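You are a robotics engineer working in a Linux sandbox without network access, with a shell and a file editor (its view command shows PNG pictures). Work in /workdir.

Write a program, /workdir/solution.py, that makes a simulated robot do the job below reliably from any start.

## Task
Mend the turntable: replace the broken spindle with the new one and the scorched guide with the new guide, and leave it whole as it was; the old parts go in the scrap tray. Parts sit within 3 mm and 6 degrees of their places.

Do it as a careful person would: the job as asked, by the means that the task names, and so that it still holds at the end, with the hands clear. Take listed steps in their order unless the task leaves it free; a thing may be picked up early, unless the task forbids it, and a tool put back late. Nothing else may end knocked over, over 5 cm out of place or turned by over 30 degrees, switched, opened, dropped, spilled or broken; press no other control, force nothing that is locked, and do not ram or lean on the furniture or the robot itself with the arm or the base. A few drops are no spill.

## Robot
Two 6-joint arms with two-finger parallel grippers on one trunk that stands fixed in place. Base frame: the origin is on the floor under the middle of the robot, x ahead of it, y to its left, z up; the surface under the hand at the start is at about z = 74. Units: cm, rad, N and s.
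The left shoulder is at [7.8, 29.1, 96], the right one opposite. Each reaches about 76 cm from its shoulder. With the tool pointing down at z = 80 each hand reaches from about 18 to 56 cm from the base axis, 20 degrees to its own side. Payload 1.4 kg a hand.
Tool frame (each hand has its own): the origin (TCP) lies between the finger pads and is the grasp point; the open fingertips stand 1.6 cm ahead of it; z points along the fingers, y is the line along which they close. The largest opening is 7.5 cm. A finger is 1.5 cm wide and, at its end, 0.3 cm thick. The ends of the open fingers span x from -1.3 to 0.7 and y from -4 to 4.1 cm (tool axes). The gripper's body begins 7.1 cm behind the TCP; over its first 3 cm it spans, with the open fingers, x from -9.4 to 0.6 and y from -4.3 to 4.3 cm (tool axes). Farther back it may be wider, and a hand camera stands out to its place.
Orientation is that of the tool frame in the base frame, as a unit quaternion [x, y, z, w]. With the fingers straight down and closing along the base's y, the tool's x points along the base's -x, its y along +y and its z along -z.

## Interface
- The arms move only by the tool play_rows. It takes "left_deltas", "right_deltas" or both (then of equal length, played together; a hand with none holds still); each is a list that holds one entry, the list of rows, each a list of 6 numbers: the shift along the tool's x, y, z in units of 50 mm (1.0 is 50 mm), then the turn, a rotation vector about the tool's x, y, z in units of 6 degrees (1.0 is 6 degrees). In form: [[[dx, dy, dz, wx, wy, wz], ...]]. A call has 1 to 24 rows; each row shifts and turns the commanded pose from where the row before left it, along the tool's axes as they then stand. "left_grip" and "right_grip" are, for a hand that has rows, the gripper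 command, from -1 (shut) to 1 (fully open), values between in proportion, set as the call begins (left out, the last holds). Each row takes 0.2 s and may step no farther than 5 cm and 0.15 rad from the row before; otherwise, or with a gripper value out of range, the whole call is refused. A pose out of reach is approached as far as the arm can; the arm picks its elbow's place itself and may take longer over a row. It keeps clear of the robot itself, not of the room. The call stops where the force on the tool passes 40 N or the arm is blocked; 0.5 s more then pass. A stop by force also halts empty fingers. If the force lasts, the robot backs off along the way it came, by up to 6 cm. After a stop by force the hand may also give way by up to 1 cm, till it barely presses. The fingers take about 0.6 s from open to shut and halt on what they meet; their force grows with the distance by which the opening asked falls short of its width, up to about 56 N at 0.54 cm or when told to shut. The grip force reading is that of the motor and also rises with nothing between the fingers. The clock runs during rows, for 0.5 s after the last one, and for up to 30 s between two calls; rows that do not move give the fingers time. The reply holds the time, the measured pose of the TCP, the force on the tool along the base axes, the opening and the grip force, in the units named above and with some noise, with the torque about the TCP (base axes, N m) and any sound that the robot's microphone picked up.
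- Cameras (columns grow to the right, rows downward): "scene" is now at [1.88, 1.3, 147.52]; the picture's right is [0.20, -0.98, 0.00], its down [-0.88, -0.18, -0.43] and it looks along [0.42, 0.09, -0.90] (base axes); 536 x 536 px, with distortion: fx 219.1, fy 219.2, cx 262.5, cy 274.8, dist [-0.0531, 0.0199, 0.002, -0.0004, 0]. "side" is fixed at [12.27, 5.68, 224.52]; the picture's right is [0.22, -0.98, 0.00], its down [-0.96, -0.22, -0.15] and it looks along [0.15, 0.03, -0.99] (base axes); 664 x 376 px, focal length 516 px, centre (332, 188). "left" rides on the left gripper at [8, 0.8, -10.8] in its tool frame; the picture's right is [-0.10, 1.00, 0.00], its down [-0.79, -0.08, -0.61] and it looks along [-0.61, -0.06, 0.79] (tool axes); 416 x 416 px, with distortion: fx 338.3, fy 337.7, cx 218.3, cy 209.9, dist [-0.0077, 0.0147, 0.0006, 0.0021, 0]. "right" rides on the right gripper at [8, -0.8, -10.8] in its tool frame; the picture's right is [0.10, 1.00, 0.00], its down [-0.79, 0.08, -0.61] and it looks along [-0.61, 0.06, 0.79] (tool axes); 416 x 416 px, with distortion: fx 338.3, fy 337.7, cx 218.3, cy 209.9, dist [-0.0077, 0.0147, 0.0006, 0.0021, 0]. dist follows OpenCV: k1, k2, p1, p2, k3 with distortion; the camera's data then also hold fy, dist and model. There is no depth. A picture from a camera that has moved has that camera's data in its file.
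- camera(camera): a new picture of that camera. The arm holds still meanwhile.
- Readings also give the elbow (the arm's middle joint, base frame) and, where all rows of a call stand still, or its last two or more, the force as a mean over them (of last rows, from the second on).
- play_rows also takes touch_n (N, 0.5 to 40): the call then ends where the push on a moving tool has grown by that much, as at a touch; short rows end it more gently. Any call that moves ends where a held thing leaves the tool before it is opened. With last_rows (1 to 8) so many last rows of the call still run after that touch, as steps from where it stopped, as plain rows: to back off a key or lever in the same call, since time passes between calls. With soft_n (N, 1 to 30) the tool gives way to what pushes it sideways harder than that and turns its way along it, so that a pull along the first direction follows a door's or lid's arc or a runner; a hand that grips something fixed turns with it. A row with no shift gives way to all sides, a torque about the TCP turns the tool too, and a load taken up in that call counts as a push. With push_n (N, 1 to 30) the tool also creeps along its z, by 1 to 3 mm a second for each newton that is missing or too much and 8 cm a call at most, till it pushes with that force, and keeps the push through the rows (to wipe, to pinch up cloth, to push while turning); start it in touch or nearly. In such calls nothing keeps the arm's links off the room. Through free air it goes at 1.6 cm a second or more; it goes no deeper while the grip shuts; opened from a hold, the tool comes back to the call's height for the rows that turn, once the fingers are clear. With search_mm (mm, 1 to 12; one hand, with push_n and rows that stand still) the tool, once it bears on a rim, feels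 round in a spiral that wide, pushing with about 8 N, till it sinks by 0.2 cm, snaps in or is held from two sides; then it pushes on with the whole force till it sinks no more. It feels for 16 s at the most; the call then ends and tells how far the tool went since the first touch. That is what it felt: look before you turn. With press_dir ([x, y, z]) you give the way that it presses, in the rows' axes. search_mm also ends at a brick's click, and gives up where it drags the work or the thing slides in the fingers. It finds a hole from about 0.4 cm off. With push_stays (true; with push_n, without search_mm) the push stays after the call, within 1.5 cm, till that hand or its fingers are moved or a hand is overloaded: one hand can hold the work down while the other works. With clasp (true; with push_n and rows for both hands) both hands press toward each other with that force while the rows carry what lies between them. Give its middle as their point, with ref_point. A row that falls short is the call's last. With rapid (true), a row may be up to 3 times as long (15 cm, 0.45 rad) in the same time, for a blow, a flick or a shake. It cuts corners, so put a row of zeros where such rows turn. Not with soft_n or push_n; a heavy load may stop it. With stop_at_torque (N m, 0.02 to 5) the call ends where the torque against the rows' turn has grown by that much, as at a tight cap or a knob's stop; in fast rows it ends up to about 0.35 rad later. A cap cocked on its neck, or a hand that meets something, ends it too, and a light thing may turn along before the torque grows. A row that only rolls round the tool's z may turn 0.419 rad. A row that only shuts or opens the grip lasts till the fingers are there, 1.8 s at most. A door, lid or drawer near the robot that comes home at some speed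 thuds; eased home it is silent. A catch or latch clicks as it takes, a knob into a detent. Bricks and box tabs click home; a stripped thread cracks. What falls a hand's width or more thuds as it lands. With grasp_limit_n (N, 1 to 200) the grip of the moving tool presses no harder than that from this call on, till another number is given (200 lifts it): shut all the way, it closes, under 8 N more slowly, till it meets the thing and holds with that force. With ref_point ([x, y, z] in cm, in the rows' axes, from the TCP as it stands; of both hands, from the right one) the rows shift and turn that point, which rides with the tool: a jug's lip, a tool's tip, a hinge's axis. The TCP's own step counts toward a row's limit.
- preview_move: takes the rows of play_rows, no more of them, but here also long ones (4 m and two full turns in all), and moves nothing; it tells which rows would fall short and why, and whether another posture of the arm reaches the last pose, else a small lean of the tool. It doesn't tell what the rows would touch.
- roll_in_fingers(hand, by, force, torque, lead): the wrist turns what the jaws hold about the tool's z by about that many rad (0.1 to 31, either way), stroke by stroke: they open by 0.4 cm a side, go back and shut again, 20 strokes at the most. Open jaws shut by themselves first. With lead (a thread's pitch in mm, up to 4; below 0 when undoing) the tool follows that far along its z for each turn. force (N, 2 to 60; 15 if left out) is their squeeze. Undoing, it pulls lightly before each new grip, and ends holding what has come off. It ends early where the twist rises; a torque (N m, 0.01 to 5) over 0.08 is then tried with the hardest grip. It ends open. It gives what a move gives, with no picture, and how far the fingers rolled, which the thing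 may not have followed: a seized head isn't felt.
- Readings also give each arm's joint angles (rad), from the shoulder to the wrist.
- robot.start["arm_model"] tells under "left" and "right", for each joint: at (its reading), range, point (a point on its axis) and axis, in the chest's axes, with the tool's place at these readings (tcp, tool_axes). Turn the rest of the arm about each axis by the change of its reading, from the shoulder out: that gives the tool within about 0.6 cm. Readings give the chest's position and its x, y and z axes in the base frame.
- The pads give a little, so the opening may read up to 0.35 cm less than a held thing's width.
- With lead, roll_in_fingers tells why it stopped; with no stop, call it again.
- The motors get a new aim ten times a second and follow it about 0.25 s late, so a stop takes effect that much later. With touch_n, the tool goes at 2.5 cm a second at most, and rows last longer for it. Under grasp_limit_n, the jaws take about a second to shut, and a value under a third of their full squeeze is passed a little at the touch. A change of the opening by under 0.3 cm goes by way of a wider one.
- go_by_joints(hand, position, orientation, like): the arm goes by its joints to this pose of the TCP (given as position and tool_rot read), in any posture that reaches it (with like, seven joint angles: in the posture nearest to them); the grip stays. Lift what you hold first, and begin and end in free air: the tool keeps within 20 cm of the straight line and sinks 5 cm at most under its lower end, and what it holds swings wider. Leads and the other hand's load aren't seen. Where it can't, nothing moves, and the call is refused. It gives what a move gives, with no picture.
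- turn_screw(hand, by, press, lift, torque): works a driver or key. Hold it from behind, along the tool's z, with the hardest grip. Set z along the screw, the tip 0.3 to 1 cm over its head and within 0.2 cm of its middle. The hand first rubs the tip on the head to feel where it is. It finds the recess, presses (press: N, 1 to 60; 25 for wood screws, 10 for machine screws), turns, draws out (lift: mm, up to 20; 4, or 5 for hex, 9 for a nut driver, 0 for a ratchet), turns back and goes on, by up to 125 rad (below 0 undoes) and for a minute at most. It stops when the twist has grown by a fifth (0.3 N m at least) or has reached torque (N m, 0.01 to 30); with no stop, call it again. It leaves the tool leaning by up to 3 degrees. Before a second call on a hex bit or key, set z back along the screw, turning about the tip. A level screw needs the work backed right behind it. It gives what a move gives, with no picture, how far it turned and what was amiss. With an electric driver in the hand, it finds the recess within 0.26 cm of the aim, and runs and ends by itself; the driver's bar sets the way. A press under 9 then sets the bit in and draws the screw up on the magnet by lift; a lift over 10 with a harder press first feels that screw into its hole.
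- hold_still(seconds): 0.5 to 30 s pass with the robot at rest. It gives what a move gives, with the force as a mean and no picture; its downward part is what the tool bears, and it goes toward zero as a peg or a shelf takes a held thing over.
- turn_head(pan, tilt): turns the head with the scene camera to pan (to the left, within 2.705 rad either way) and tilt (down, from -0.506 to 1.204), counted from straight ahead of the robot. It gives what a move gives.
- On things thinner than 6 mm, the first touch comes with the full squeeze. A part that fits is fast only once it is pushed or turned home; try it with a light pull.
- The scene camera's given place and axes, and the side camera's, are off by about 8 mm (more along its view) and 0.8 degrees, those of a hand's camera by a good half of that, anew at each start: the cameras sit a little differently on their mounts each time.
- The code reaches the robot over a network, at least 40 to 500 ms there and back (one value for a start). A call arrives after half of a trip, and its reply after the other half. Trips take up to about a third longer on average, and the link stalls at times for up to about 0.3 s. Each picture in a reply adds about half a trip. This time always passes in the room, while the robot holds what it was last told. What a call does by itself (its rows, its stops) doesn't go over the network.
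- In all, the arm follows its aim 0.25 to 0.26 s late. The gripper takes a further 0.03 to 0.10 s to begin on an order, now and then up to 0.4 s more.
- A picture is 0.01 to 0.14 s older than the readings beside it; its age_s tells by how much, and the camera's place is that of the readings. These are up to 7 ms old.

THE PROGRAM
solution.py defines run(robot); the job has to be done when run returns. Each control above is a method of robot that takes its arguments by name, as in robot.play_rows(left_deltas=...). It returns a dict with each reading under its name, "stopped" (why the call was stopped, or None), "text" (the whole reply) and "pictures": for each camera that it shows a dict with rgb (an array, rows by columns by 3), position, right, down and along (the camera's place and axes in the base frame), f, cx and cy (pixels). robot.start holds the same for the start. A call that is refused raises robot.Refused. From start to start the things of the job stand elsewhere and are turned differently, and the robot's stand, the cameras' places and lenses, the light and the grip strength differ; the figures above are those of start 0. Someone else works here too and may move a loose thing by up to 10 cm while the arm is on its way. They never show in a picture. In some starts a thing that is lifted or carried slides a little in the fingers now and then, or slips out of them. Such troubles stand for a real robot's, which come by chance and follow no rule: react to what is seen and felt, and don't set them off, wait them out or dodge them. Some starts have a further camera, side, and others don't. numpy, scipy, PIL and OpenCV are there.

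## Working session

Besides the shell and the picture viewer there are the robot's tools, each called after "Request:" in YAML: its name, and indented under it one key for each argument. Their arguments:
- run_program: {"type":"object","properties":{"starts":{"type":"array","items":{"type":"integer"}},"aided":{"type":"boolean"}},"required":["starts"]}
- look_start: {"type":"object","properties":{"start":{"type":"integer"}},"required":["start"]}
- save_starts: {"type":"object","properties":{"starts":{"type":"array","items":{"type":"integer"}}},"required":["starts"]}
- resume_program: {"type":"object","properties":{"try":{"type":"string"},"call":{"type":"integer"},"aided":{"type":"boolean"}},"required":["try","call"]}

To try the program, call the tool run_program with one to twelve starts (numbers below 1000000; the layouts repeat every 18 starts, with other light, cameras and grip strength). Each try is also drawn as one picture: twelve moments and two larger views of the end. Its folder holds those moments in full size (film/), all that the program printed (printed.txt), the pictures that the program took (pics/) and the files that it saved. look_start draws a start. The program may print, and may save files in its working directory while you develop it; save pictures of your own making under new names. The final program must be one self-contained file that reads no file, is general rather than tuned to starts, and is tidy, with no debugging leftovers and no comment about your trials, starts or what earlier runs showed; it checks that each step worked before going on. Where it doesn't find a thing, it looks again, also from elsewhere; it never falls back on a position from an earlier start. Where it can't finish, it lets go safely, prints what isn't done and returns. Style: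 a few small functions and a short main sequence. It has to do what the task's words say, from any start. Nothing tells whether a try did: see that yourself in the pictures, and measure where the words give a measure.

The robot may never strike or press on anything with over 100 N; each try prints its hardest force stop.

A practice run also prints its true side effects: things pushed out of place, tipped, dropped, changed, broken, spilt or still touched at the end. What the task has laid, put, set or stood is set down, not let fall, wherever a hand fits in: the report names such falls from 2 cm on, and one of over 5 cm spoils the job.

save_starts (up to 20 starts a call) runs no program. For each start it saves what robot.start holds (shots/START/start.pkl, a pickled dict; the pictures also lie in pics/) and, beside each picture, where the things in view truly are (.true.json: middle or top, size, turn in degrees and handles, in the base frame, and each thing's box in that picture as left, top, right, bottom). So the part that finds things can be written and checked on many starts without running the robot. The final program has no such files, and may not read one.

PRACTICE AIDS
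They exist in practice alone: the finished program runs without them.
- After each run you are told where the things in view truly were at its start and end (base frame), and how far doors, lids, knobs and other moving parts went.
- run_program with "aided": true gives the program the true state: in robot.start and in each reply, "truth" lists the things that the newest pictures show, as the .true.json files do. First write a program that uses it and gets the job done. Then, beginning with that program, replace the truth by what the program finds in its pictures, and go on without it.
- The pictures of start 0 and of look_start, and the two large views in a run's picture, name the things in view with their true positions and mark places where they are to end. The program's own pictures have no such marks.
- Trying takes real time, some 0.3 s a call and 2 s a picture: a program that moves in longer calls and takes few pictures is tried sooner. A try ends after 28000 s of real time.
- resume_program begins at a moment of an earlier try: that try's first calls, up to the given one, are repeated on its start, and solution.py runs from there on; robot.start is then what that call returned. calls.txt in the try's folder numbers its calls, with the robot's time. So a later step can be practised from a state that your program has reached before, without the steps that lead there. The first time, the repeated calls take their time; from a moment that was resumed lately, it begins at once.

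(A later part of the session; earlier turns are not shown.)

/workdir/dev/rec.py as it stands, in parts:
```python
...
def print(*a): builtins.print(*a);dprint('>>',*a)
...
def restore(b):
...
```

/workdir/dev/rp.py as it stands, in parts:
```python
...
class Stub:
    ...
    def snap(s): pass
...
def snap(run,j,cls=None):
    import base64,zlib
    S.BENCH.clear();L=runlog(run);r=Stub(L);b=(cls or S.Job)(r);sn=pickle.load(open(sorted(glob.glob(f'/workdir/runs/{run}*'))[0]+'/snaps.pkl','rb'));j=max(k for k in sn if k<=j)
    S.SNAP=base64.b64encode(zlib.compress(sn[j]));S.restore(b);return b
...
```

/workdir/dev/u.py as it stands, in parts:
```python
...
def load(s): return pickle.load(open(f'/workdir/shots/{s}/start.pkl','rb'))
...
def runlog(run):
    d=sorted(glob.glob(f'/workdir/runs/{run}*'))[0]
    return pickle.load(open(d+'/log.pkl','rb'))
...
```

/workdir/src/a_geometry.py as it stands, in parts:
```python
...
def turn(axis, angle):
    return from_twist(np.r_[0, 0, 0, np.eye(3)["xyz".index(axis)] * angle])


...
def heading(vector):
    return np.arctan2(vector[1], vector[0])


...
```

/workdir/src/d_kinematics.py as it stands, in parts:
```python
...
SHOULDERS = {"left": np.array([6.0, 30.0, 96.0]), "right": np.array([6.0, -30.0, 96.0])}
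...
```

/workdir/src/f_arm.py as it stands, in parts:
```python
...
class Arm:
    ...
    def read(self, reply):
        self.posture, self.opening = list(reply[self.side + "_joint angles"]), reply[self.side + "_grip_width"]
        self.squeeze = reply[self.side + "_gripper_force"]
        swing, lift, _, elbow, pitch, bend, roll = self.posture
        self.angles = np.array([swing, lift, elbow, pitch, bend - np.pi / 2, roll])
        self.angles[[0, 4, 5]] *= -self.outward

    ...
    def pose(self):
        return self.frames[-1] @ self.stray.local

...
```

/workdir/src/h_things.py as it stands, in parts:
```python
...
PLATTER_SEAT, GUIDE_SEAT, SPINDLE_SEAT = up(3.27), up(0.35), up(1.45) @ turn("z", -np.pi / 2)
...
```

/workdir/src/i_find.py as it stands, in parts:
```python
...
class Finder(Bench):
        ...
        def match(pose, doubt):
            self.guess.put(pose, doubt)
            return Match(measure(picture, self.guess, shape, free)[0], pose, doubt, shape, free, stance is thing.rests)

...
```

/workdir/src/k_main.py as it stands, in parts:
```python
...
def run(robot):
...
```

```bash
cd /workdir && sed -n 78,274p runs/052_start149/dbg.txt | cut -c1-190 | grep -v " base OK" | head -150
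```

```text
   pic 116 r new spindle OK 0.96/101 chi 0 [ 21.35 -33.08  76.85] yaw 145.5 tilt 0.6  TRUE [21.3, -32.5, 75.4] 146.0 0
#117 t231 r to [ 22.  -32.9  77.3] err [-0.07 -0.11 -0.02] [-0.1  0.1  0. ] trim 5 Fz 0.0 w 5.64   
#119 t236 r to [ 22.  -33.   80.3] err [-0.29  0.09  0.04] [ 0.2  0.7 -0.1] trim 5 Fz -1.2 w 4.4   
   pic 121 r new spindle OK 0.87/72 chi 7 [ 21.24 -32.74  79.85] yaw 148.9 tilt 1.6  TRUE [21.2, -32.2, 78.5] 150.0 1
#123 t246 r to [32.7 -1.8 83.9] err [-0.35  0.1   0.24] [-0.1 -0.2  0.7] trim 4 Fz -1.0 w 4.4   
   pic 125 r new spindle OK 0.64/53 chi 1 [32.44 -2.08 83.74] yaw -88.8 tilt 0.6 rel [-0.32  0.26  4.7 ] TRUE [32.6, -2.0, 82.3] -88.0 2
#126 t250 r to [32.8 -1.6 82.8] err [-0.13  0.25 -0.05] [ 0.2 -0.2  0.5] trim 4 Fz -1.3 w 4.4   
#127 t251 r to [32.8 -1.7 82.8] err [-0.28 -0.1   0.08] [-0.2  0.2  0.2] trim 9 Fz -0.9 w 4.4   
#128 t253 r to [32.8 -1.7 82.8] err [0.11 0.22 0.15] [ 0.4 -0.3  0.1] trim 7 Fz -0.2 w 4.4   
#129 t254 r to [32.8 -1.7 82.8] err [-0.15 -0.08 -0.07] [-0.2  0.2  0.1] trim 8 Fz -0.5 w 4.4   
#130 t256 r to [32.8 -1.7 82.8] err [0.05 0.16 0.13] [ 0.2 -0.2  0.1] trim 7 Fz -0.7 w 4.4   
#131 t258 r to [32.8 -1.7 82.8] err [0.05 0.15 0.11] [ 0.3 -0.2  0.1] trim 6 Fz 0.3 w 4.4   
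#132 t259 r to [32.8 -1.7 82.8] err [-0.21 -0.14 -0.12] [-0.4  0.3  0.1] trim 8 Fz -0.2 w 4.4   
#133 t261 r to [32.8 -1.7 82.8] err [-0.06 -0.09 -0.04] [-0.1  0.1 -0. ] trim 9 Fz -1.3 w 4.4   
   pic 135 r new spindle OK 0.87/71 chi 1 [32.87 -2.25 82.37] yaw -89.5 tilt 0.5 rel [0.11 0.09 3.34] TRUE [33.1, -2.1, 80.9] -89.0 1
#136 t264 r to [32.8 -1.6 82.8] err [0.21 0.21 0.21] [ 0.5 -0.4 -0. ] trim 6 Fz 0.0 w 4.4   
#137 t266 r to [32.8 -1.6 82.8] err [-0.05 -0.08 -0.01] [-0.1  0.1 -0. ] trim 7 Fz -1.0 w 4.4   
#138 t267 r to [32.8 -1.6 82.8] err [-0.05 -0.08 -0.01] [-0.1  0.1 -0. ] trim 8 Fz -0.9 w 4.4   
#139 t269 r to [32.8 -1.6 82.8] err [0.08 0.06 0.1 ] [ 0.2 -0.2 -0. ] trim 7 Fz 0.0 w 4.4   
#140 t270 r to [32.8 -1.6 82.8] err [0.08 0.06 0.1 ] [ 0.2 -0.2 -0. ] trim 7 Fz 0.1 w 4.4   
#141 t272 r to [32.8 -1.6 82.8] err [ 0.01 -0.02  0.03] [ 0. -0. -0.] trim 7 Fz -1.2 w 4.4   
   pic 143 r new spindle OK 0.90/74 chi 0 [32.95 -2.19 82.43] yaw -89.3 tilt 0.4 rel [0.19 0.16 3.39] TRUE [33.1, -2.1, 81.0] -89.0 1
#144 t276 r to [32.7 -1.9 82. ] err [-0.01 -0.02 -0.21] [-0.1  0.1 -0. ] trim 7 Fz 1.3 w 4.4 1.0  
#145 t279 r to [32.8 -1.8 80.9] err [0.01 0.01 0.6 ] [-0.   0.1 -0.1] trim 7 Fz 6.8 w 4.32 4  
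#146 t282 r to [32.8 -1.8 82.8] err [-0.06 -0.04 -0.12] [-0.2  0.2  0. ] trim 6 Fz 0.3 w 4.32   
   pic 148 r new spindle NO 0.59/47 chi 2 [32.78 -2.35 82.26] yaw -89.3 tilt 1.1 rel [0.02 0.   3.23] TRUE [33.0, -2.3, 80.9] -87.0 3
   pic 148 r new spindle OK* 0.65/52 chi 2 [32.82 -2.31 82.28] yaw -89.2 tilt 0.9 rel [0.07 0.03 3.24] TRUE [33.0, -2.3, 80.9] -87.0 3
#149 t286 r to [32.8 -1.7 82.8] err [ 0.03  0.09 -0.1 ] [ 0.1 -0.1 -0.2] trim 6 Fz 0.0 w 4.32   
#150 t287 r to [32.8 -1.7 82.8] err [-0.19 -0.16 -0.02] [-0.3  0.2  0.1] trim 9 Fz -0.1 w 4.32   
#151 t289 r to [32.8 -1.7 82.8] err [0.04 0.08 0.01] [ 0.1 -0.1  0. ] trim 8 Fz 0.1 w 4.28   
#152 t291 r to [32.8 -1.7 82.8] err [0.04 0.08 0.01] [ 0.1 -0.1  0. ] trim 7 Fz 0.0 w 4.28   
#153 t292 r to [32.8 -1.7 82.8] err [0.04 0.08 0.01] [ 0.1 -0.1  0. ] trim 6 Fz 0.1 w 4.28   
#154 t294 r to [32.8 -1.7 82.8] err [0.04 0.08 0.01] [ 0.1 -0.1  0. ] trim 5 Fz -1.3 w 4.28   
#155 t296 r to [32.8 -1.7 82.8] err [0.04 0.08 0.01] [ 0.1 -0.1  0. ] trim 4 Fz -1.2 w 4.28   
#156 t297 r to [32.8 -1.7 82.8] err [-0.11 -0.09 -0.11] [-0.2  0.2  0. ] trim 5 Fz -0.5 w 4.28   
   pic 158 r new spindle NO 0.54/43 chi 1 [32.84 -2.24 82.31] yaw -90.1 tilt 0.7 rel [0.08 0.11 3.28] TRUE [33.1, -2.1, 80.9] -87.0 1
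   pic 158 r new spindle OK* 0.67/52 chi 1 [32.87 -2.22 82.32] yaw -90.0 tilt 0.9 rel [0.12 0.13 3.28] TRUE [33.1, -2.1, 80.9] -87.0 1
   pic 160 r new spindle NO 0.57/46 chi 1 [32.88 -2.21 82.33] yaw -90.0 tilt 1.0 rel [0.13 0.14 3.29] TRUE [33.2, -2.1, 80.9] -87.0 1
   pic 160 r new spindle OK* 0.65/52 chi 1 [32.9  -2.21 82.32] yaw -89.8 tilt 1.2 rel [0.14 0.14 3.29] TRUE [33.2, -2.1, 80.9] -87.0 1
#161 t303 r to [32.6 -1.9 82. ] err [ 0.05 -0.01 -0.14] [ 0.  -0.  -0.1] trim 5 Fz 1.7 w 4.24 1.0  
#162 t307 r to [32.6 -1.8 80.9] err [0.12 0.06 0.67] [ 0.1 -0.1 -0.1] trim 5 Fz 8.0 w 4.24 4  
#163 t310 r to [32.7 -1.7 82.8] err [ 0.02  0.02 -0.13] [-0.2  0.2 -0. ] trim 4 Fz -0.6 w 4.24   
   pic 165 r new spindle NO 0.48/37 chi 1 [32.89 -2.22 82.21] yaw -89.8 tilt 0.9 rel [0.14 0.13 3.17] TRUE [33.2, -2.2, 80.8] -86.0 3
   pic 165 r new spindle OK 0.88/69 chi 6 [32.96 -2.22 82.37] yaw -87.2 tilt 5.1 rel [0.2  0.12 3.34] TRUE [33.2, -2.2, 80.8] -86.0 3
#166 t315 r to [32.7 -1.7 82.7] err [-0.05  0.07 -0.08] [0.  0.2 0. ] trim 4 Fz -1.2 w 4.16   
#167 t317 r to [32.7 -1.7 82.7] err [-0.03  0.12  0.07] [ 0.1 -0.1  0.2] trim 5 Fz -0.3 w 4.16   
#168 t318 r to [32.7 -1.7 82.7] err [-0.03  0.06  0.08] [ 0.  -0.   0.1] trim 5 Fz -0.9 w 4.16   
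   pic 170 r new spindle OK 0.78/56 chi 3 [32.94 -2.09 82.49] yaw -89.4 tilt 1.0 rel [0.19 0.26 3.46] TRUE [33.2, -1.9, 80.9] -88.0 4
#171 t322 r to [32.7 -1.7 82.7] err [0.01 0.1  0.11] [ 0.2 -0.2  0.1] trim 5 Fz -0.5 w 4.16   
#172 t323 r to [32.7 -1.7 82.7] err [0.01 0.1  0.11] [ 0.2 -0.2  0.1] trim 6 Fz -1.0 w 4.16   
#173 t325 r to [32.7 -1.7 82.7] err [0.01 0.1  0.11] [ 0.2 -0.2  0.1] trim 6 Fz -0.4 w 4.16   
#174 t326 r to [32.7 -1.7 82.7] err [0.01 0.1  0.11] [ 0.2 -0.2  0.1] trim 7 Fz -0.2 w 4.16   
#175 t328 r to [32.7 -1.7 82.7] err [0.01 0.1  0.11] [ 0.2 -0.2  0.1] trim 7 Fz 0.2 w 4.16   
#176 t329 r to [32.7 -1.7 82.7] err [-0.13 -0.06 -0.01] [-0.1  0.1  0.1] trim 7 Fz -0.3 w 4.16   
#177 t331 r to [32.7 -1.7 82.7] err [0.05 0.02 0.09] [ 0.1 -0.1 -0. ] trim 7 Fz -0.3 w 4.16   
   pic 179 r new spindle OK 0.82/59 chi 1 [32.96 -2.17 82.41] yaw -89.1 tilt 1.2 rel [0.21 0.18 3.38] TRUE [33.2, -2.0, 80.8] -88.0 4
#180 t335 r to [32.5 -1.9 81.9] err [-0.08 -0.09 -0.2 ] [-0.3  0.2 -0. ] trim 7 Fz 1.5 w 4.16 1.0  
#181 t338 r to [32.6 -1.9 80.8] err [-0.04 -0.04  0.73] [-0.2  0.2 -0. ] trim 7 Fz 7.6 w 4.16 4  
#182 t341 r to [32.5 -1.9 82.7] err [-0.05 -0.15 -0.19] [-0.2  0.2 -0.1] trim 7 Fz 0.5 w 4.16   
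   pic 184 r new spindle OK 0.90/65 chi 0 [32.77 -2.49 82.18] yaw -89.0 tilt 1.8 rel [ 0.01 -0.14  3.14] TRUE [32.9, -2.3, 80.6] -88.0 4
#185 t345 r to [32.6 -1.7 82.7] err [ 0.26 -0.19 -0.1 ] [ 0.  -0.1 -0.5] trim 6 Fz 0.7 w 4.16   
#186 t346 r to [32.6 -1.7 82.7] err [ 0.15 -0.08 -0.1 ] [-0.   0.  -0.2] trim 5 Fz -0.3 w 4.16   
#187 t348 r to [32.6 -1.7 82.7] err [ 0.1  -0.13 -0.16] [-0.1  0.1 -0.4] trim 4 Fz -0.9 w 4.16   
#188 t350 r to [32.6 -1.7 82.7] err [ 0.11 -0.11 -0.09] [-0.1  0.1 -0.2] trim 3 Fz 0.2 w 4.16   
#189 t351 r to [32.6 -1.7 82.7] err [ 0.11 -0.11 -0.09] [-0.1  0.1 -0.2] trim 3 Fz 0.4 w 4.16   
#190 t353 r to [32.6 -1.7 82.7] err [ 0.06 -0.05 -0.06] [ 0.  -0.  -0.1] trim 3 Fz 0.8 w 4.16   
#191 t354 r to [32.6 -1.7 82.7] err [ 0.   -0.12 -0.12] [-0.1  0.1 -0.1] trim 3 Fz -0.5 w 4.16   
#192 t356 r to [32.6 -1.7 82.7] err [ 0.01 -0.11 -0.12] [-0.2  0.2 -0.1] trim 3 Fz 0.4 w 4.16   
   pic 194 r new spindle OK 0.88/64 chi 0 [32.95 -2.35 82.26] yaw -90.0 tilt 0.7 rel [0.19 0.   3.23] TRUE [33.2, -2.2, 80.7] -89.0 3
#195 t359 r to [32.6 -1.7 82.7] err [ 0.04 -0.11 -0.1 ] [-0.1  0.1 -0.2] trim 3 Fz -0.1 w 4.16   
#196 t361 r to [32.6 -1.7 82.7] err [ 0.02 -0.02  0.04] [ 0. -0. -0.] trim 3 Fz 0.2 w 4.16   
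   pic 198 r new spindle OK 0.84/62 chi 0 [32.96 -2.23 82.42] yaw -89.7 tilt 0.9 rel [0.2  0.12 3.39] TRUE [33.2, -2.1, 80.9] -89.0 3
#199 t365 r to [32.4 -2.  81.9] err [0.   0.01 0.07] [ 0.1 -0.1  0. ] trim 3 Fz 0.7 w 4.16 1.0  
#200 t368 r to [32.5 -1.8 80.8] err [-0.05 -0.02  0.75] [-0.1  0.2  0. ] trim 3 Fz 6.7 w 4.16 4  
#201 t371 r to [32.5 -1.9 82.7] err [-0.09 -0.06  0.26] [ 0. -0.  0.] trim 3 Fz 0.0 w 4.16   
   pic 203 r new spindle OK 0.86/63 chi 0 [32.73 -2.43 82.61] yaw -89.6 tilt 0.8 rel [-0.02 -0.08  3.58] TRUE [32.9, -2.3, 81.1] -89.0 2
#204 t375 r to [32.6 -1.7 82.7] err [0.02 0.02 0.1 ] [ 0.3 -0.1 -0. ] trim 4 Fz 0.4 w 4.16   
   pic 206 r new spindle OK 0.88/65 chi 0 [32.88 -2.07 82.51] yaw -89.9 tilt 1.2 rel [0.14 0.28 3.48] TRUE [33.1, -1.9, 81.0] -90.0 3
#207 t379 r to [32.6 -1.7 82.7] err [-0.02  0.12  0.13] [ 0.2 -0.2  0.1] trim 4 Fz -0.7 w 4.16   
#208 t380 r to [32.6 -1.7 82.7] err [-0.02  0.12  0.13] [ 0.2 -0.2  0.1] trim 4 Fz -0.7 w 4.16   
#209 t382 r to [32.6 -1.7 82.7] err [-0.1   0.03  0.06] [ 0.  -0.   0.1] trim 4 Fz -0.5 w 4.16   
#210 t384 r to [32.6 -1.7 82.7] err [-0.08  0.06  0.02] [ 0.  -0.   0.1] trim 5 Fz -0.1 w 4.16   
#211 t385 r to [32.6 -1.7 82.7] err [-0.06  0.08  0.09] [ 0.1 -0.1  0.1] trim 5 Fz 0.0 w 4.16   
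#212 t387 r to [32.6 -1.7 82.7] err [-0.08  0.06  0.02] [ 0.  -0.   0.1] trim 5 Fz 0.3 w 4.16   
#213 t388 r to [32.6 -1.7 82.7] err [-0.08  0.06  0.02] [ 0.  -0.   0.1] trim 6 Fz -1.3 w 4.16   
#214 t390 r to [32.6 -1.7 82.7] err [-0.06  0.08  0.09] [ 0.1 -0.1  0.1] trim 6 Fz -0.9 w 4.16   
   pic 216 r new spindle OK 0.86/64 chi 0 [32.82 -2.13 82.46] yaw -89.9 tilt 1.0 rel [0.08 0.22 3.43] TRUE [33.0, -2.0, 80.9] -90.0 3
#217 t393 r to [32.6 -1.7 82.7] err [-0.11  0.04  0.  ] [-0.   0.   0.2] trim 6 Fz -0.5 w 4.16   
#218 t395 r to [32.6 -1.7 82.7] err [-0.    0.07  0.06] [ 0.1 -0.1  0.1] trim 7 Fz -0.3 w 4.16   
#219 t397 r to [32.4 -1.9 81.9] err [-0.05 -0.06 -0.22] [-0.2  0.2 -0. ] trim 7 Fz 2.4 w 4.16 1.0  
#220 t400 r to [32.5 -1.8 80.8] err [-0.03 -0.02  0.73] [-0.2  0.   0.1] trim 7 Fz 8.0 w 4.16 4  
#221 t403 r to [32.5 -1.9 82.7] err [-0.02  0.   -0.22] [-0.1  0.1  0. ] trim 6 Fz -0.3 w 4.16   
   pic 223 r new spindle OK 0.90/65 chi 0 [32.73 -2.35 82.11] yaw -89.9 tilt 0.8 rel [-0.02  0.01  3.08] TRUE [32.9, -2.2, 80.6] -90.0 2
#224 t407 r to [32.6 -1.7 82.7] err [ 0.02  0.07 -0.08] [-0.   0.   0.1] trim 5 Fz 0.1 w 4.12   
#225 t408 r to [32.6 -1.7 82.7] err [-0.13 -0.09 -0.21] [-0.3  0.3  0. ] trim 5 Fz -0.5 w 4.12   
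#226 t410 r to [32.6 -1.7 82.7] err [ 0.03  0.08 -0.05] [ 0.  -0.   0.1] trim 5 Fz -0.9 w 4.12   
#227 t412 r to [32.6 -1.7 82.7] err [-0.04  0.01 -0.04] [-0.1  0.   0.1] trim 5 Fz -0.5 w 4.12   
   pic 229 r new spindle OK 0.89/64 chi 0 [32.92 -2.15 82.34] yaw -89.9 tilt 0.5 rel [0.18 0.2  3.31] TRUE [33.1, -2.0, 80.8] -90.0 2
   pic 231 r new spindle OK 0.92/66 chi 0 [32.92 -2.16 82.33] yaw -89.9 tilt 0.6 rel [0.18 0.2  3.3 ] TRUE [33.1, -2.0, 80.8] -90.0 2
#232 t418 r to [32.4 -1.9 81.9] err [-0.02 -0.02 -0.1 ] [-0.1  0.1 -0. ] trim 5 Fz 1.2 w 4.12 1.0  
#233 t421 r to [32.5 -1.8 80.8] err [-0.03 -0.01  0.76] [ 0.1 -0.1  0. ] trim 5 Fz 7.5 w 4.12 4  
#234 t424 r to [32.5 -1.8 82.7] err [-0.04 -0.01  0.02] [ 0. -0.  0.] trim 5 Fz -1.2 w 4.12   
>> new spindle: it does not go home; trying again
#236 t431 r to [ 21.9 -33.1  80.2] err [ 0.06  0.02 -0.04] [-0.2  0.1 -0.4] trim 5 Fz -0.5 w 4.12   
   pic 238 r new spindle OK 0.89/64 chi 0 [ 21.4  -33.1   79.78] yaw 144.7 tilt 2.7  TRUE [21.4, -32.6, 78.3] 145.0 1
#239 t436 r to [ 23.3 -33.7  78.5] err [ 0.06 -0.02 -0.06] [0.3 0.1 0.2] trim 4 Fz -0.7 w 4.12   
#240 t439 r to [ 21.8 -32.9  77. ] err [ 0.28 -0.21  0.23] [-0.3 -0.4 -0.1] trim 4 Fz 8.4 w 4.12 1.0  
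#241 t441 r to [ 22.1 -33.1  77.2] err [0.01 0.04 0.05] [ 0.1 -0.1  0. ] trim 5 Fz 1.0 w 4.12 0  
#243 t447 r to [ 22.3 -33.6  83.7] err [-0.33  0.22 -0.16] [0.1 0.4 0.6] trim 4 Fz -1.2 w 5.64   
   pic 245 r new spindle OK 0.87/92 chi 0 [ 21.6 -33.1  76.8] yaw 145.9 tilt 1.6  TRUE [21.5, -32.6, 75.4] 146.0 0
#247 t452 r to [ 22.7 -33.7  81.6] err [ 0.04 -0.09 -0.12] [ 0.  -0.  -0.1] trim 6 Fz -1.0 w 5.64   
   pic 249 r new spindle OK 0.92/98 chi 0 [ 21.58 -33.09  76.82] yaw 146.0 tilt 1.4  TRUE [21.5, -32.6, 75.4] 146.0 0
#250 t456 r to [ 22.4 -33.2  79. ] err [ 0.08  0.1  -0.02] [ 0.1 -0.1 -0. ] trim 6 Fz 0.2 w 5.64   
   pic 252 r new spindle OK 0.95/98 chi 0 [ 21.57 -33.09  76.84] yaw 146.1 tilt 1.2  TRUE [21.5, -32.6, 75.4] 146.0 0
#253 t460 r to [ 22.2 -32.9  77.3] err [ 0.05 -0.08  0.06] [-0.1 -0.2 -0.1] trim 5 Fz 0.2 w 5.64   
#255 t465 r to [ 22.2 -33.   80.3] err [-0.29  0.18  0.03] [0.3 0.4 0.1] trim 4 Fz -0.8 w 4.28   
   pic 257 r new spindle OK 0.91/72 chi 6 [ 21.4  -32.85  79.86] yaw 152.0 tilt 2.2  TRUE [21.3, -32.3, 78.5] 153.0 1
#260 t476 r to [32.5 -1.9 84. ] err [-0.33  0.04  0.17] [-0.2 -0.1  0.2] trim 0 Fz 0.2 w 0.0  STOP stopped in row 6 (right hand): the held thing left the tool; the commanded pose is now the 
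>> new spindle: it is not between the fingers; trying again
#262 t478 r to [32.1 -1.9 84.1] err [-0.01 -0.01  0.03] [-0.  0. -0.] trim 5 Fz 0.8 w 0.0 0  
#264 t484 r to [32.6 -1.3 90.6] err [ 2.19  2.47 -0.98] [ 6.2 -5.6  0.1] trim 5 Fz -0.3 w 5.64   
#265 t488 r to [31.2 -2.5 93. ] err [-0.37 -0.14  0.35] [-0. -0. -0.] trim 3 Fz -1.0 w 5.64   
   pic 267 r new spindle NO 0.18/19 chi 28 [32.41 -2.33 83.65] yaw -89.7 tilt 0.2 rel [-0.33  0.02  4.62] TRUE [27.6, -11.3, 80.8] 19.0 57
#268 t510 r to [31.9 -4.6 92.8] err [-0.01 -0.06  0.07] [ 0.1 -0.  -0.4] trim 3 Fz -1.1 w 5.64   
   pic 270 r new spindle NO 0.23/24 chi 5 [32.41 -2.33 83.65] yaw -89.7 tilt 0.2 rel [-0.34  0.03  4.62] TRUE [27.6, -11.3, 80.8] 19.0 57
   pic 270 r new spindle OK 0.86/83 chi 1 [13.82  2.8  76.36] yaw -1.9 tilt 55.3  TRUE [27.6, -11.3, 80.8] 19.0 57
#271 t517 r to [21.8 -4.2 92.3] err [ 0.13 -0.06  0.07] [-0.5  0.2 -0. ] trim 5 Fz 0.8 w 5.64   
   pic 273 r new spindle OK 0.61/63 chi 1 [13.87  2.77 76.38] yaw -1.5 tilt 55.6  TRUE [27.6, -11.3, 80.8] 19.0 57
#274 t522 r to [21.8 -0.2 87.1] err [ 0.02 -0.12 -0.33] [-0.6  0.2 -0.3] trim 4 Fz -0.6 w 5.64   
   pic 276 r new spindle NO 0.26/10 chi 7 [13.87  2.77 76.38] yaw -1.5 tilt 55.6  TRUE [27.6, -11.3, 80.8] 19.0 57
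#277 t528 r to [21.2 -1.5 87.1] err [-0.08  0.19  0.04] [ 0.4 -0.2  0.5] trim 3 Fz -0.6 w 5.64   
   pic 279 r new spindle NO 0.27/10 chi 2 [13.87  2.77 76.38] yaw -1.5 tilt 55.6  TRUE [27.6, -11.3, 80.8] 19.0 57
#280 t534 r to [25.6 -9.4 97.1] err [-0.08 -0.07  0.03] [ 0.1 -0.4 -0.3] trim 5 Fz -0.4 w 5.64   
   pic 282 r new spindle OK 0.81/62 chi 0 [13.88  2.74 76.4 ] yaw -1.7 tilt 55.7  TRUE [27.6, -11.3, 80.8] 19.0 57
#283 t539 r to [25.6 -1.9 90.5] err [ 0.11 -0.33 -0.42] [-0.6  0.6 -0. ] trim 3 Fz -0.9 w 5.64   
   pic 285 r new spindle NO 0.15/2 chi 0 [13.88  2.74 76.4 ] yaw -1.7 tilt 55.7  TRUE [27.6, -11.3, 80.8] 19.0 57
#287 t550 r to [30.2 -1.4 92.8] err [-0.11  0.28  0.08] [ 0.3 -0.1  0.6] trim 2 Fz -0.9 w 5.64   
   pic 289 r new spindle NO 0.29/30 chi 6 [32.41 -2.33 83.65] yaw -89.7 tilt 0.2 rel [-0.38  0.02  4.63] TRUE [27.6, -11.3, 80.8] 19.0 57
   pic 289 r new spindle OK* 1.00/77 chi 1 [ 39.93 -20.64  76.2 ] yaw 89.5 tilt 55.6  TRUE [27.6, -11.3, 80.8] 19.0 57
#290 t556 r to [ 38.8 -20.2  85.6] err [ 0.04 -0.06 -0.01] [-0.   0.  -0.3] trim 2 Fz -0.2 w 5.64   
   pic 292 r new spindle NO 0.13/13 chi 2 [ 39.93 -20.64  76.2 ] yaw 89.5 tilt 55.6  TRUE [27.6, -11.3, 80.8] 19.0 57
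#293 t562 r to [ 38.3 -22.3  85.4] err [0.11 0.01 0.03] [ 0.2 -0.  -0. ] trim 3 Fz -0.4 w 5.64   
   pic 295 r new spindle NO 0.24/13 chi 6 [ 39.93 -20.64  76.2 ] yaw 89.5 tilt 55.6  TRUE [27.6, -11.3, 80.8] 19.0 57
#296 t567 r to [28.  -4.3 98.2] err [ 0.02  0.12 -0.02] [-0. -0. -0.] trim 2 Fz 0.1 w 5.64   
   pic 298 r new spindle NO 0.23/24 chi 16 [32.41 -2.33 83.65] yaw -89.7 tilt 0.2 rel [-0.36  0.    4.63] TRUE [27.6, -11.3, 80.8] 19.0 57
   pic 298 r new spindle OK* 0.60/85 chi 2 [33.2   5.97 81.03] yaw -103.9 tilt 56.8 rel [0.48 8.32 2.01] TRUE [27.6, -11.3, 80.8] 19.0 57
#299 t587 r to [31.1  4.4 90.1] err [-0.08  0.19 -0.12] [-0.1 -0.   0.2] trim 4 Fz 0.2 w 5.64   
   pic 301 r new spindle NO 0.20/21 chi 2 [33.2   5.97 81.03] yaw -103.9 tilt 56.8 rel [0.48 8.32 2.01] TRUE [27.6, -11.3, 80.8] 19.0 57
#302 t592 r to [33.   3.6 90.2] err [-0.05 -0.09  0.1 ] [ 0.   0.1 -0.3] trim 3 Fz -0.4 w 5.64   
   pic 304 r new spindle NO 0.23/22 chi 8 [33.2   5.97 81.03] yaw -103.9 tilt 56.8 rel [0.48 8.32 2.01] TRUE [27.6, -11.3, 80.8] 19.0 57
```

```bash
cd /workdir/dev && cat > ins.py <<'EOF'
"""spindle insertion attempts: residual height after each press"""
import glob,re,sys
for pat in sys.argv[1:]:
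  for d in sorted(glob.glob('/workdir/runs/%s*'%pat)):
    out=[]
    for l in open(d+'/dbg.txt'):
        m=re.match(r'#(\d+) t\d+ (\w) to .* err \[\s*(\S+)\s+(\S+)\s+(\S+?)\s*\] .* w (\S+) (4|8|13) (.*)',l)
        if m: out.append(('| ' if m[7]=='4' else '')+'%s%s'%(m[5],'S' if 'snap' in m[8] else ''))
    print(d.split('/')[-1],int(d.split('start')[-1])%18,' '.join(out))
EOF
python ins.py 045 046 047 048 052
```

```text
045_start100 10 | -0.15S
045_start103 13 | 0.02S
045_start104 14 | 0.86 | 0.03S
045_start105 15 | -0.03S
045_start106 16 | 0.12S
045_start107 17 | 0.16S
045_start108 0 | 0.07S
045_start109 1 | 0.1S
045_start110 2 | 0.1S
045_start43 7 | -0.02S
045_start64 10 | -0.11S
045_start82 10 | 0.69 | 0.12 -0.01 0.04 | -0.02S
046_start111 3 | 0.77 | 0.8 | 0.04S
046_start112 4 | -0.08S
046_start113 5 | 0.71 | 0.78 | 0.79 | -0.02S
046_start114 6 | -0.1S
046_start115 7 | 0.01S
046_start116 8 | 0.07S
046_start117 9 | 0.05S
046_start118 10 | -0.2S
046_start119 11 | -0.03S
046_start120 12 | 0.15S
046_start121 13 
046_start122 14 | 0.01S
047_start121 13 | 0.03S
047_start123 15 | 0.11S
047_start124 16 | 0.07S
047_start125 17 | 0.08S
047_start126 0 | 0.11S
047_start127 1 | 0.07S
047_start128 2 | 0.1S
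047_start129 3 | 0.02S
047_start130 4 | 0.01 -0.04S
047_start131 5 | -0.05S
047_start132 6 | -0.15S
047_start133 7 | 0.03S
048_start134 8 
048_start135 9 | 0.11S
048_start136 10 
048_start137 11 | -0.1S
048_start138 12 | 0.08S
048_start139 13 
048_start140 14 | 0.79 | 0.77 | 0.77 | 0.76 | 0.03S
048_start141 15 | -0.02S
052_start126 0 | 0.05S
052_start128 2 | 0.82 | 0.89 | 0.04S
052_start142 16 | 0.07S
052_start143 17 | 0.03S
052_start144 0 | -0.02S
052_start145 1 | 0.03S
052_start146 2 | -0.01S
052_start147 3 | 0.75 | 0.83 | 0.82 | -0.06S
052_start148 4 | 0.02S
052_start149 5 | 0.6 | 0.67 | 0.73 | 0.75 | 0.73 | 0.76
052_start150 6 | -0.14S
052_start154 10 | 0.55 | -0.17 -0.12 -0.23 | -0.2S
```

```bash
cd /workdir/dev && python ins.py 03 040 041 042 043 044 | awk 'NF>4' | cut -c1-150; cat ov.py | head -30; cat rp.py | head -40; ls ../runs/052_start149/pics | head -70 | tr '\n' ' '
```

```text
from u import *
import sys
S=core('abc');L=runlog(sys.argv[1]);P=[i for i,l in enumerate(L) if l[0]=='camera'];k=float(sys.argv[3]) if len(sys.argv)>3 else 1;ims=[]
for i in [min(P,key=lambda p:abs(p-int(x))) for x in sys.argv[2].split(',')]:
    p=S.Picture(list(L[i][2]['pictures'].values())[0]);O={o['name']:o for o in L[0][2]['obs'] if o['n']==i and o['name']!='fingers'};items=[]
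    for o in O.values():
        if not len(o['pts']): continue
        free=np.unpackbits(o['free']).reshape(416,416).astype(np.float32);v=S.sample(free,p.pixels(S.apply(o['fit'],o['pts']))[None])[0]>.5
        items.append((o['fit'],o['pts'][v][::2],(0,200,0) if o['ok'] else (255,0,255)))
    im=draw(p,items,k)[:int(340*k)].copy();cv2.putText(im,str(i),(5,im.shape[0]-8),0,.7,(0,255,0),2);ims.append(im)
sheet(ims,int(sys.argv[4]) if len(sys.argv)>4 else 4,'a')
from u import *
import os
os.chdir('/workdir/v');S=core();exec(open('/workdir/dev/rec.py').read(),S.__dict__);S.dprint=print
S.Arm.play=lambda *a,**k:True
class Stub:
    def __init__(s,L): s.L=L;s.start=L[0][2];s.log=L[:1]
    def camera(s,camera): return s.last
    def snap(s): pass
def replay(run,cls=None):
    L=runlog(run);r=Stub(L);r.obs=L[0][2].get('obs');b=(cls or S.Finder)(r)
    def it():
        for i,(n,k,o) in enumerate(L):
            r.last=o;r.log=L[:i+1]
            if n=='play_rows':
                b.left.note(o);b.right.note(o)
            if n=='camera' and k['camera'] in ('left','right'):
                a=getattr(b,k['camera']);yield i,a,b.look(a)
    return b,it()
def at(run,i):
    """bench as it was at the last snapshot before picture i, and that picture"""
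    import base64,zlib
    import gc;S.BENCH.clear();S.DBG["obs"].clear();gc.collect();L=runlog(run);r=Stub(L);b=S.Finder(r);sn=pickle.load(open(sorted(glob.glob(f'/workdir/runs/{run}*'))[0]+'/snaps.pkl','rb'));j=max(k for k in sn if k<i)
    S.SNAP=base64.b64encode(zlib.compress(sn[j]));S.restore(b)
    for n,k,o in L[j:i]:
        if n=='play_rows': b.left.note(o);b.right.note(o)
    r.last=L[i][2];r.log=L[:i+1];a=getattr(b,L[i][1]['camera']);return b,a,b.look(a)
def good(p,pose,shape,free,k=3,half=110):
    """crop with found (green) / missing (magenta) edge samples; pose in the camera frame"""
    E=shape(inv(pose)[:3,3]);px,nr=p.trace(pose,E);d,seen,found=S.match_edges(p,E,px,nr,2,free,.04);g=found&(abs(d)<1.2)
    im=draw(p,[(pose,E.points[g],(0,200,0)),(pose,E.points[seen&~g],(255,0,255))],k);c=np.clip(px[seen].mean(0),half,416-half)
    return im[int((c[1]-half)*k):int((c[1]+half)*k),int((c[0]-half)*k):int((c[0]+half)*k)]
def snap(run,j,cls=None):
    import base64,zlib
    S.BENCH.clear();L=runlog(run);r=Stub(L);b=(cls or S.Job)(r);sn=pickle.load(open(sorted(glob.glob(f'/workdir/runs/{run}*'))[0]+'/snaps.pkl','rb'));j=max(k for k in sn if k<=j)
    S.SNAP=base64.b64encode(zlib.compress(sn[j]));S.restore(b);return b
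def why(b,a,P,pose,g):
    tool=pose@g.tool;h=b.arm_balls(a,tool,S.hand_balls(g.opening));h[:,3]+=np.minimum(.1*np.linalg.norm(h[:,:3]-tool[:3,3],axis=1),1.3)-.35;p,r=h[:,:3],h[:,3]
    o={'table':(p[:,2]-74-r).min(),'robot':np.where(r<5,S.distances(S.ROBOT_SOLIDS,p)-r,9).min()}
    for t in b.things:
        if t.known and t is not P: o[t.name]=(S.distances(t.solids,S.apply(inv(t.pose),p))-r).min() if t.solids else S.clearance(h,S.placed(t.pose,t.balls))
000_left.json 000_left.png 000_right.json 000_right.png 000_scene.json 000_scene.png 000_side.json 000_side.png 002_left.json 002_left.png 004_right.json 004_right.png 009_left.json 009_left.png 015_right.json 015_right.png 019_right.json 019_right.png 023_right.json 023_right.png 027_right.json 027_right.png 031_right.json 031_right.png 033_right.json 033_right.png 039_left.json 039_left.png 042_left.json 042_left.png 046_left.json 046_left.png 051_left.json 051_left.png 057_right.json 057_right.png 060_left.json 060_left.png 064_left.json 064_left.png 092_left.json 092_left.png 096_right.json 096_right.png 099_right.json 099_right.png 103_right.json 103_right.png 108_right.json 108_right.png 111_right.json 111_right.png 117_right.json 117_right.png 121_right.json 121_right.png 130_right.json 130_right.png 133_right.json 133_right.png 137_right.json 137_right.png 141_right.json 141_right.png 145_right.json 145_right.png 151_right.json 151_right.png 156_right.json 156_right.png 
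```

```bash
cd /workdir/dev && grep -h -o " err \[[^]]*\] .* w [0-9.]* \(4\|5\|6\|8\|13\) .*" ../runs/03*/dbg.txt ../runs/04[0-4]*/dbg.txt | cut -c1-100 | head -40; grep "pic" ../runs/052_start149/dbg.txt | grep "r base\|l base" | awk '{print $2}' | tr '\n' ' '; python - <<'EOF'
from u import *
L=runlog('052_start149')
ims=[]
for i in (125,143,267,270,304,301):
    im=list(L[i][2]['pictures'].values())[0]['rgb'][...,::-1]
    ims.append(cv2.resize(im,None,fx=1.3,fy=1.3,interpolation=cv2.INTER_CUBIC))
cv2.imwrite('/workdir/v/a.png',np.vstack([np.hstack(ims[:3]),np.hstack(ims[3:])]))
EOF
```

```text
8 12 15 18 30 33 36 73 76 125 135 143 148 158 160 165 170 179 184 194 198 203 206 216 223 229 231 267 270 289 298 307 
```

View /workdir/v/a.png

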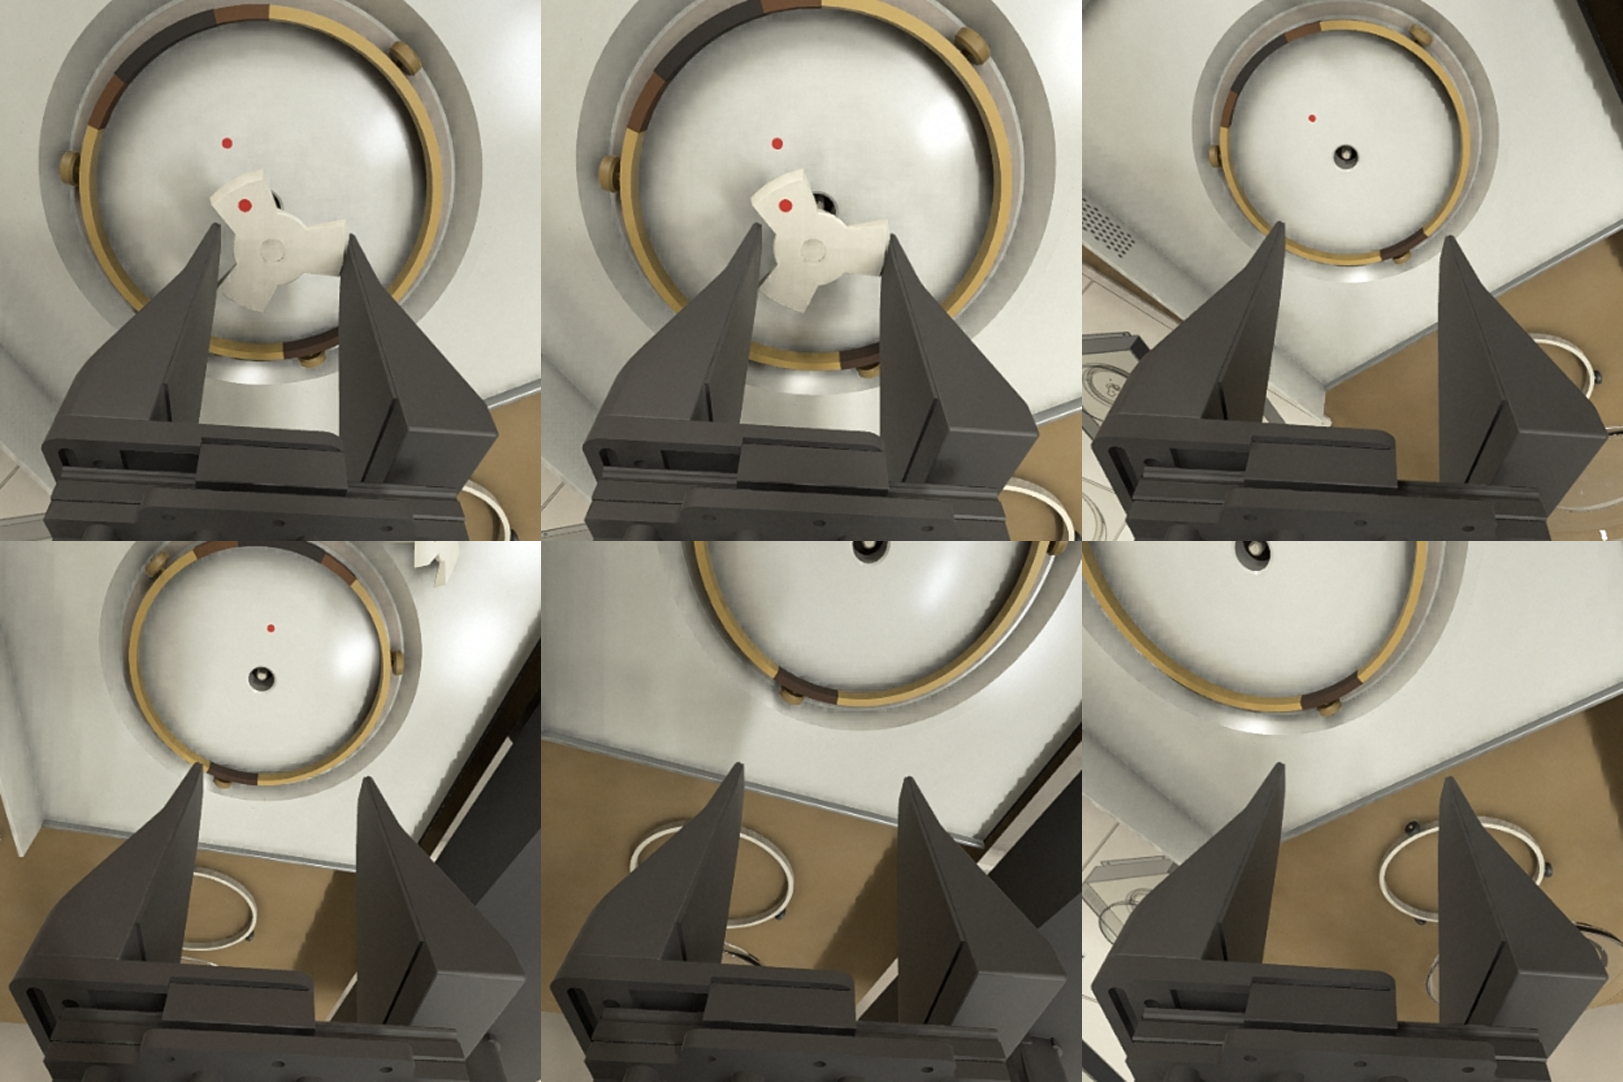

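```bash
cd /workdir/dev && cat > t.py <<'EOF'
from rp import *
import re,base64,zlib
S.dprint=lambda *a:None
for pat in ('045','046','047','048','052'):
  for d in sorted(glob.glob('/workdir/runs/%s*'%pat)):
    T=open(d+'/dbg.txt').read().split('\n');run=d.split('/')[-1];b=None
    for l in T:
        m=re.match(r'#(\d+) t\d+ (\w) to .* err \[\s*(\S+)\s+(\S+)\s+(\S+?)\s*\] .* w (\S+) 4 (.*)',l)
        if 'new spindle OK' in l: last=l
        if m:
            n=int(m[1]);out=[]
            if b is None: b=snap(run,n-1);sn=pickle.load(open(d+'/snaps.pkl','rb'))
            for j in (n-2,n-1,n):
                j=max(k for k in sn if k<=j);S.SNAP=base64.b64encode(zlib.compress(sn[j]));S.restore(b)
                P=b.new_spindle;a=b.right if m[2]=='r' else b.left
                f=(P.pose@P.foot)[:3,3]-(b.base.pose@S.SPINDLE_SEAT@P.foot)[:3,3];R=S.turn('z',-S.heading(b.base.point-S.SHOULDERS[a.side]))[:3,:3]
                out.append(R@f)
            print(run[:3],run[9:].rjust(3),m[2],'MISS' if float(m[5])>.4 else 'hit ',' '.join('[%5.2f %5.2f %4.2f]'%tuple(o) for o in out[:2+(float(m[5])>.4)]),m[6],last.split(']')[-1])
EOF
python t.py 2>&1 | sort -k4,4 | cut -c1-120
```

```text
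045  82 l MISS [ 0.51  0.09 2.15] [ 0.01  0.03 1.14] [ 0.33  0.06 0.69] 5.21  -90.0 1
045 104 r MISS [ 0.09 -0.00 1.70] [-0.18  0.02 1.07] [-0.10  0.06 0.86] 3.97  -91.0 1
046 111 r MISS [ 0.15  0.03 1.81] [-0.05  0.01 1.00] [ 0.13  0.13 0.80] 3.93  -90.0 1
046 111 r MISS [ 0.23  0.07 1.91] [-0.11  0.08 0.98] [ 0.11  0.11 0.77] 3.93  -90.0 2
046 113 r MISS [ 0.20 -0.04 1.81] [-0.15 -0.06 1.06] [ 0.08 -0.02 0.78] 4.16  -89.0 2
046 113 r MISS [ 0.21  0.02 1.87] [-0.11  0.00 1.17] [ 0.02 -0.07 0.79] 4.16  -89.0 2
046 113 r MISS [ 0.35  0.01 1.91] [-0.14 -0.01 0.92] [ 0.06 -0.01 0.71] 4.16  -87.0 3
048 140 r MISS [ 0.16  0.03 1.78] [-0.11  0.07 1.08] [ 0.08  0.12 0.78] 3.96  -90.0 0
048 140 r MISS [ 0.19  0.08 1.87] [-0.19  0.06 1.11] [ 0.08  0.07 0.77] 3.96  -90.0 1
048 140 r MISS [ 0.21  0.05 1.96] [-0.05  0.03 0.96] [ 0.11  0.05 0.79] 3.96  -90.0 1
048 140 r MISS [ 0.25  0.04 2.05] [-0.12  0.06 0.95] [ 0.05  0.07 0.76] 3.96  -90.0 1
052 128 r MISS [ 0.16  0.06 1.83] [-0.10  0.01 1.00] [-0.04  0.01 0.82] 3.92  -90.0 1
052 128 r MISS [ 0.20  0.07 2.00] [-0.13  0.06 1.03] [ 0.00  0.05 0.89] 3.92  -90.0 1
052 147 r MISS [ 0.17  0.05 1.84] [-0.11  0.03 0.97] [ 0.12  0.18 0.83] 3.9  -90.0 1
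052 147 r MISS [ 0.22  0.05 1.97] [-0.11  0.07 1.16] [ 0.07  0.08 0.75] 3.9  -89.0 1
052 147 r MISS [ 0.28  0.05 2.03] [-0.04  0.07 1.01] [ 0.11  0.12 0.82] 3.9  -90.0 1
052 149 r MISS [ 0.24 -0.04 1.84] [-0.06 -0.10 0.96] [ 0.13 -0.04 0.67] 4.24  -87.0 1
052 149 r MISS [ 0.25  0.03 1.85] [-0.13  0.01 1.00] [-0.02  0.02 0.76] 4.12  -90.0 2
052 149 r MISS [ 0.26 -0.01 1.94] [-0.15 -0.04 0.89] [ 0.01  0.00 0.60] 4.32  -89.0 1
052 149 r MISS [ 0.26 -0.04 1.94] [-0.09 -0.06 1.17] [-0.06  0.02 0.75] 4.16  -89.0 3
052 149 r MISS [ 0.30  0.02 1.93] [-0.21  0.00 0.90] [-0.07  0.00 0.74] 4.16  -88.0 4
052 149 r MISS [ 0.32  0.07 1.96] [-0.15  0.04 0.88] [-0.04  0.01 0.73] 4.16  -90.0 3
052 154 l MISS [ 0.25  0.07 1.90] [-0.08  0.07 0.84] [ 0.28  0.13 0.55] 5.21  -90.0 2
045  43 r hit  [ 0.22  0.04 1.90] [-0.15  0.00 0.82] 3.89  -90.0 2
045  64 r hit  [ 0.20  0.05 1.94] [-0.14  0.08 0.85] 3.92  -89.0 2
045  82 l hit  [ 0.30 -0.02 2.03] [-0.13 -0.07 0.88] 5.21  -90.0 2
045  82 r hit  [ 0.25  0.04 1.96] [-0.08  0.03 1.00] 4.0  -92.0 1
045 100 l hit  [ 0.32  0.00 2.00] [-0.18 -0.01 0.84] 5.2  -90.0 1
045 103 r hit  [ 0.19 -0.02 1.98] [-0.11 -0.05 1.00] 3.92  -90.0 3
045 104 r hit  [ 0.26 -0.02 1.98] [-0.19 -0.01 0.94] 3.97  -91.0 2
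045 105 r hit  [ 0.20  0.03 1.90] [-0.22  0.02 0.77] 3.91  -90.0 1
045 106 l hit  [ 0.38 -0.01 2.06] [-0.07  0.03 1.11] 3.96  -90.0 2
045 107 l hit  [ 0.29 -0.02 2.09] [-0.08 -0.02 1.06] 3.95  -90.0 2
045 108 r hit  [ 0.27  0.01 2.08] [-0.14 -0.06 0.89] 4.0  -89.0 1
045 109 r hit  [ 0.35  0.08 2.06] [-0.09  0.09 0.70] 3.91  -90.0 2
045 110 r hit  [ 0.20  0.07 1.95] [-0.14 -0.04 1.07] 3.88  -90.0 1
046 111 r hit  [ 0.19 -0.03 1.88] [ 0.00 -0.06 1.19] 3.92  -90.0 2
046 112 r hit  [ 0.15 -0.02 1.80] [-0.17  0.01 0.89] 3.93  -90.0 1
046 113 r hit  [ 0.26  0.03 2.02] [-0.17  0.01 1.11] 4.16  -90.0 2
046 114 r hit  [ 0.19  0.10 1.90] [-0.14  0.07 0.95] 4.26  -91.0 1
046 115 r hit  [ 0.19 -0.00 2.06] [-0.14 -0.05 0.58] 3.97  -90.0 2
046 116 r hit  [ 0.34 -0.04 1.96] [-0.16 -0.04 0.95] 3.98  -90.0 1
046 117 r hit  [ 0.24  0.01 1.90] [-0.15 -0.07 0.92] 3.98  -90.0 1
046 118 l hit  [ 0.18 -0.01 1.79] [-0.16 -0.01 0.94] 5.22  -90.0 1
046 119 r hit  [ 0.18 -0.04 1.95] [-0.11 -0.05 0.90] 3.87  -90.0 1
046 120 r hit  [ 0.21 -0.06 1.81] [-0.02 -0.06 1.23] 3.96  -90.0 1
046 122 r hit  [ 0.26 -0.02 1.97] [-0.10 -0.09 0.88] 4.03  -90.0 1
047 121 r hit  [ 0.27 -0.02 2.01] [-0.07 -0.06 0.93] 3.96  -90.0 1
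047 123 r hit  [ 0.33  0.04 2.13] [ 0.04  0.03 1.07] 3.93  -94.0 3
047 124 l hit  [ 0.27 -0.03 1.95] [-0.20  0.01 0.98] 3.94  -90.0 1
047 125 l hit  [ 0.23 -0.06 1.89] [-0.15 -0.06 0.98] 4.0  -90.0 2
047 126 r hit  [ 0.23  0.06 1.93] [-0.06  0.02 1.07] 4.0  -91.0 1
047 127 r hit  [ 0.23  0.01 2.00] [-0.14 -0.01 0.97] 3.88  -90.0 1
047 128 r hit  [ 0.25  0.05 2.00] [-0.04  0.04 0.91] 3.93  -90.0 1
047 129 r hit  [ 0.23 -0.02 1.92] [-0.18  0.00 0.87] 3.89  -90.0 1
047 130 r hit  [ 0.09 -0.04 1.66] [-0.19 -0.05 1.02] 3.92  -90.0 0
047 131 r hit  [ 0.25  0.01 1.85] [-0.06 -0.01 1.15] 4.21  -88.0 2
047 132 r hit  [ 0.23  0.06 1.93] [-0.24  0.01 0.79] 4.14  -91.0 3
047 133 r hit  [ 0.16 -0.04 1.78] [-0.10 -0.08 0.91] 3.97  -90.0 2
048 135 r hit  [ 0.20  0.00 1.87] [-0.20 -0.08 0.94] 3.78  -89.0 3
048 137 r hit  [ 0.25  0.03 2.04] [-0.09  0.01 0.77] 3.86  -90.0 2
048 138 r hit  [ 0.29  0.01 2.00] [-0.07 -0.02 0.98] 3.99  -90.0 1
048 140 r hit  [ 0.24 -0.00 1.84] [-0.04  0.02 1.03] 3.96  -90.0 1
048 141 r hit  [ 0.18 -0.02 1.97] [-0.16 -0.03 0.93] 3.92  -90.0 1
052 126 r hit  [ 0.28  0.00 1.97] [-0.08 -0.04 0.91] 4.0  -90.0 0
052 128 r hit  [ 0.21  0.03 1.94] [-0.10  0.02 0.95] 3.92  -90.0 1
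052 142 l hit  [ 0.24 -0.06 1.79] [-0.18 -0.02 1.02] 3.94  -90.0 1
052 143 l hit  [ 0.31  0.04 2.10] [-0.11  0.06 1.07] 3.97  -90.0 1
052 144 r hit  [ 0.26 -0.01 1.88] [-0.14 -0.03 0.85] 4.0  -89.0 1
052 145 r hit  [ 0.27  0.00 2.10] [-0.14 -0.03 1.04] 3.92  -90.0 1
052 146 r hit  [ 0.23  0.02 2.00] [-0.11  0.08 0.90] 3.89  -90.0 1
052 147 r hit  [ 0.21  0.07 1.98] [-0.19  0.04 1.02] 3.9  -90.0 1
052 148 r hit  [ 0.19 -0.02 1.82] [-0.13 -0.02 1.10] 3.98  -90.0 1
052 150 r hit  [ 0.19  0.06 1.96] [-0.21  0.01 0.80] 4.18  -91.0 2
052 154 l hit  [ 0.15  0.06 1.73] [-0.05  0.04 1.12] 5.21  -90.0 1
052 154 r hit  [ 0.07 -0.01 1.63] [-0.09  0.02 1.22] 3.95  -90.0 1
```

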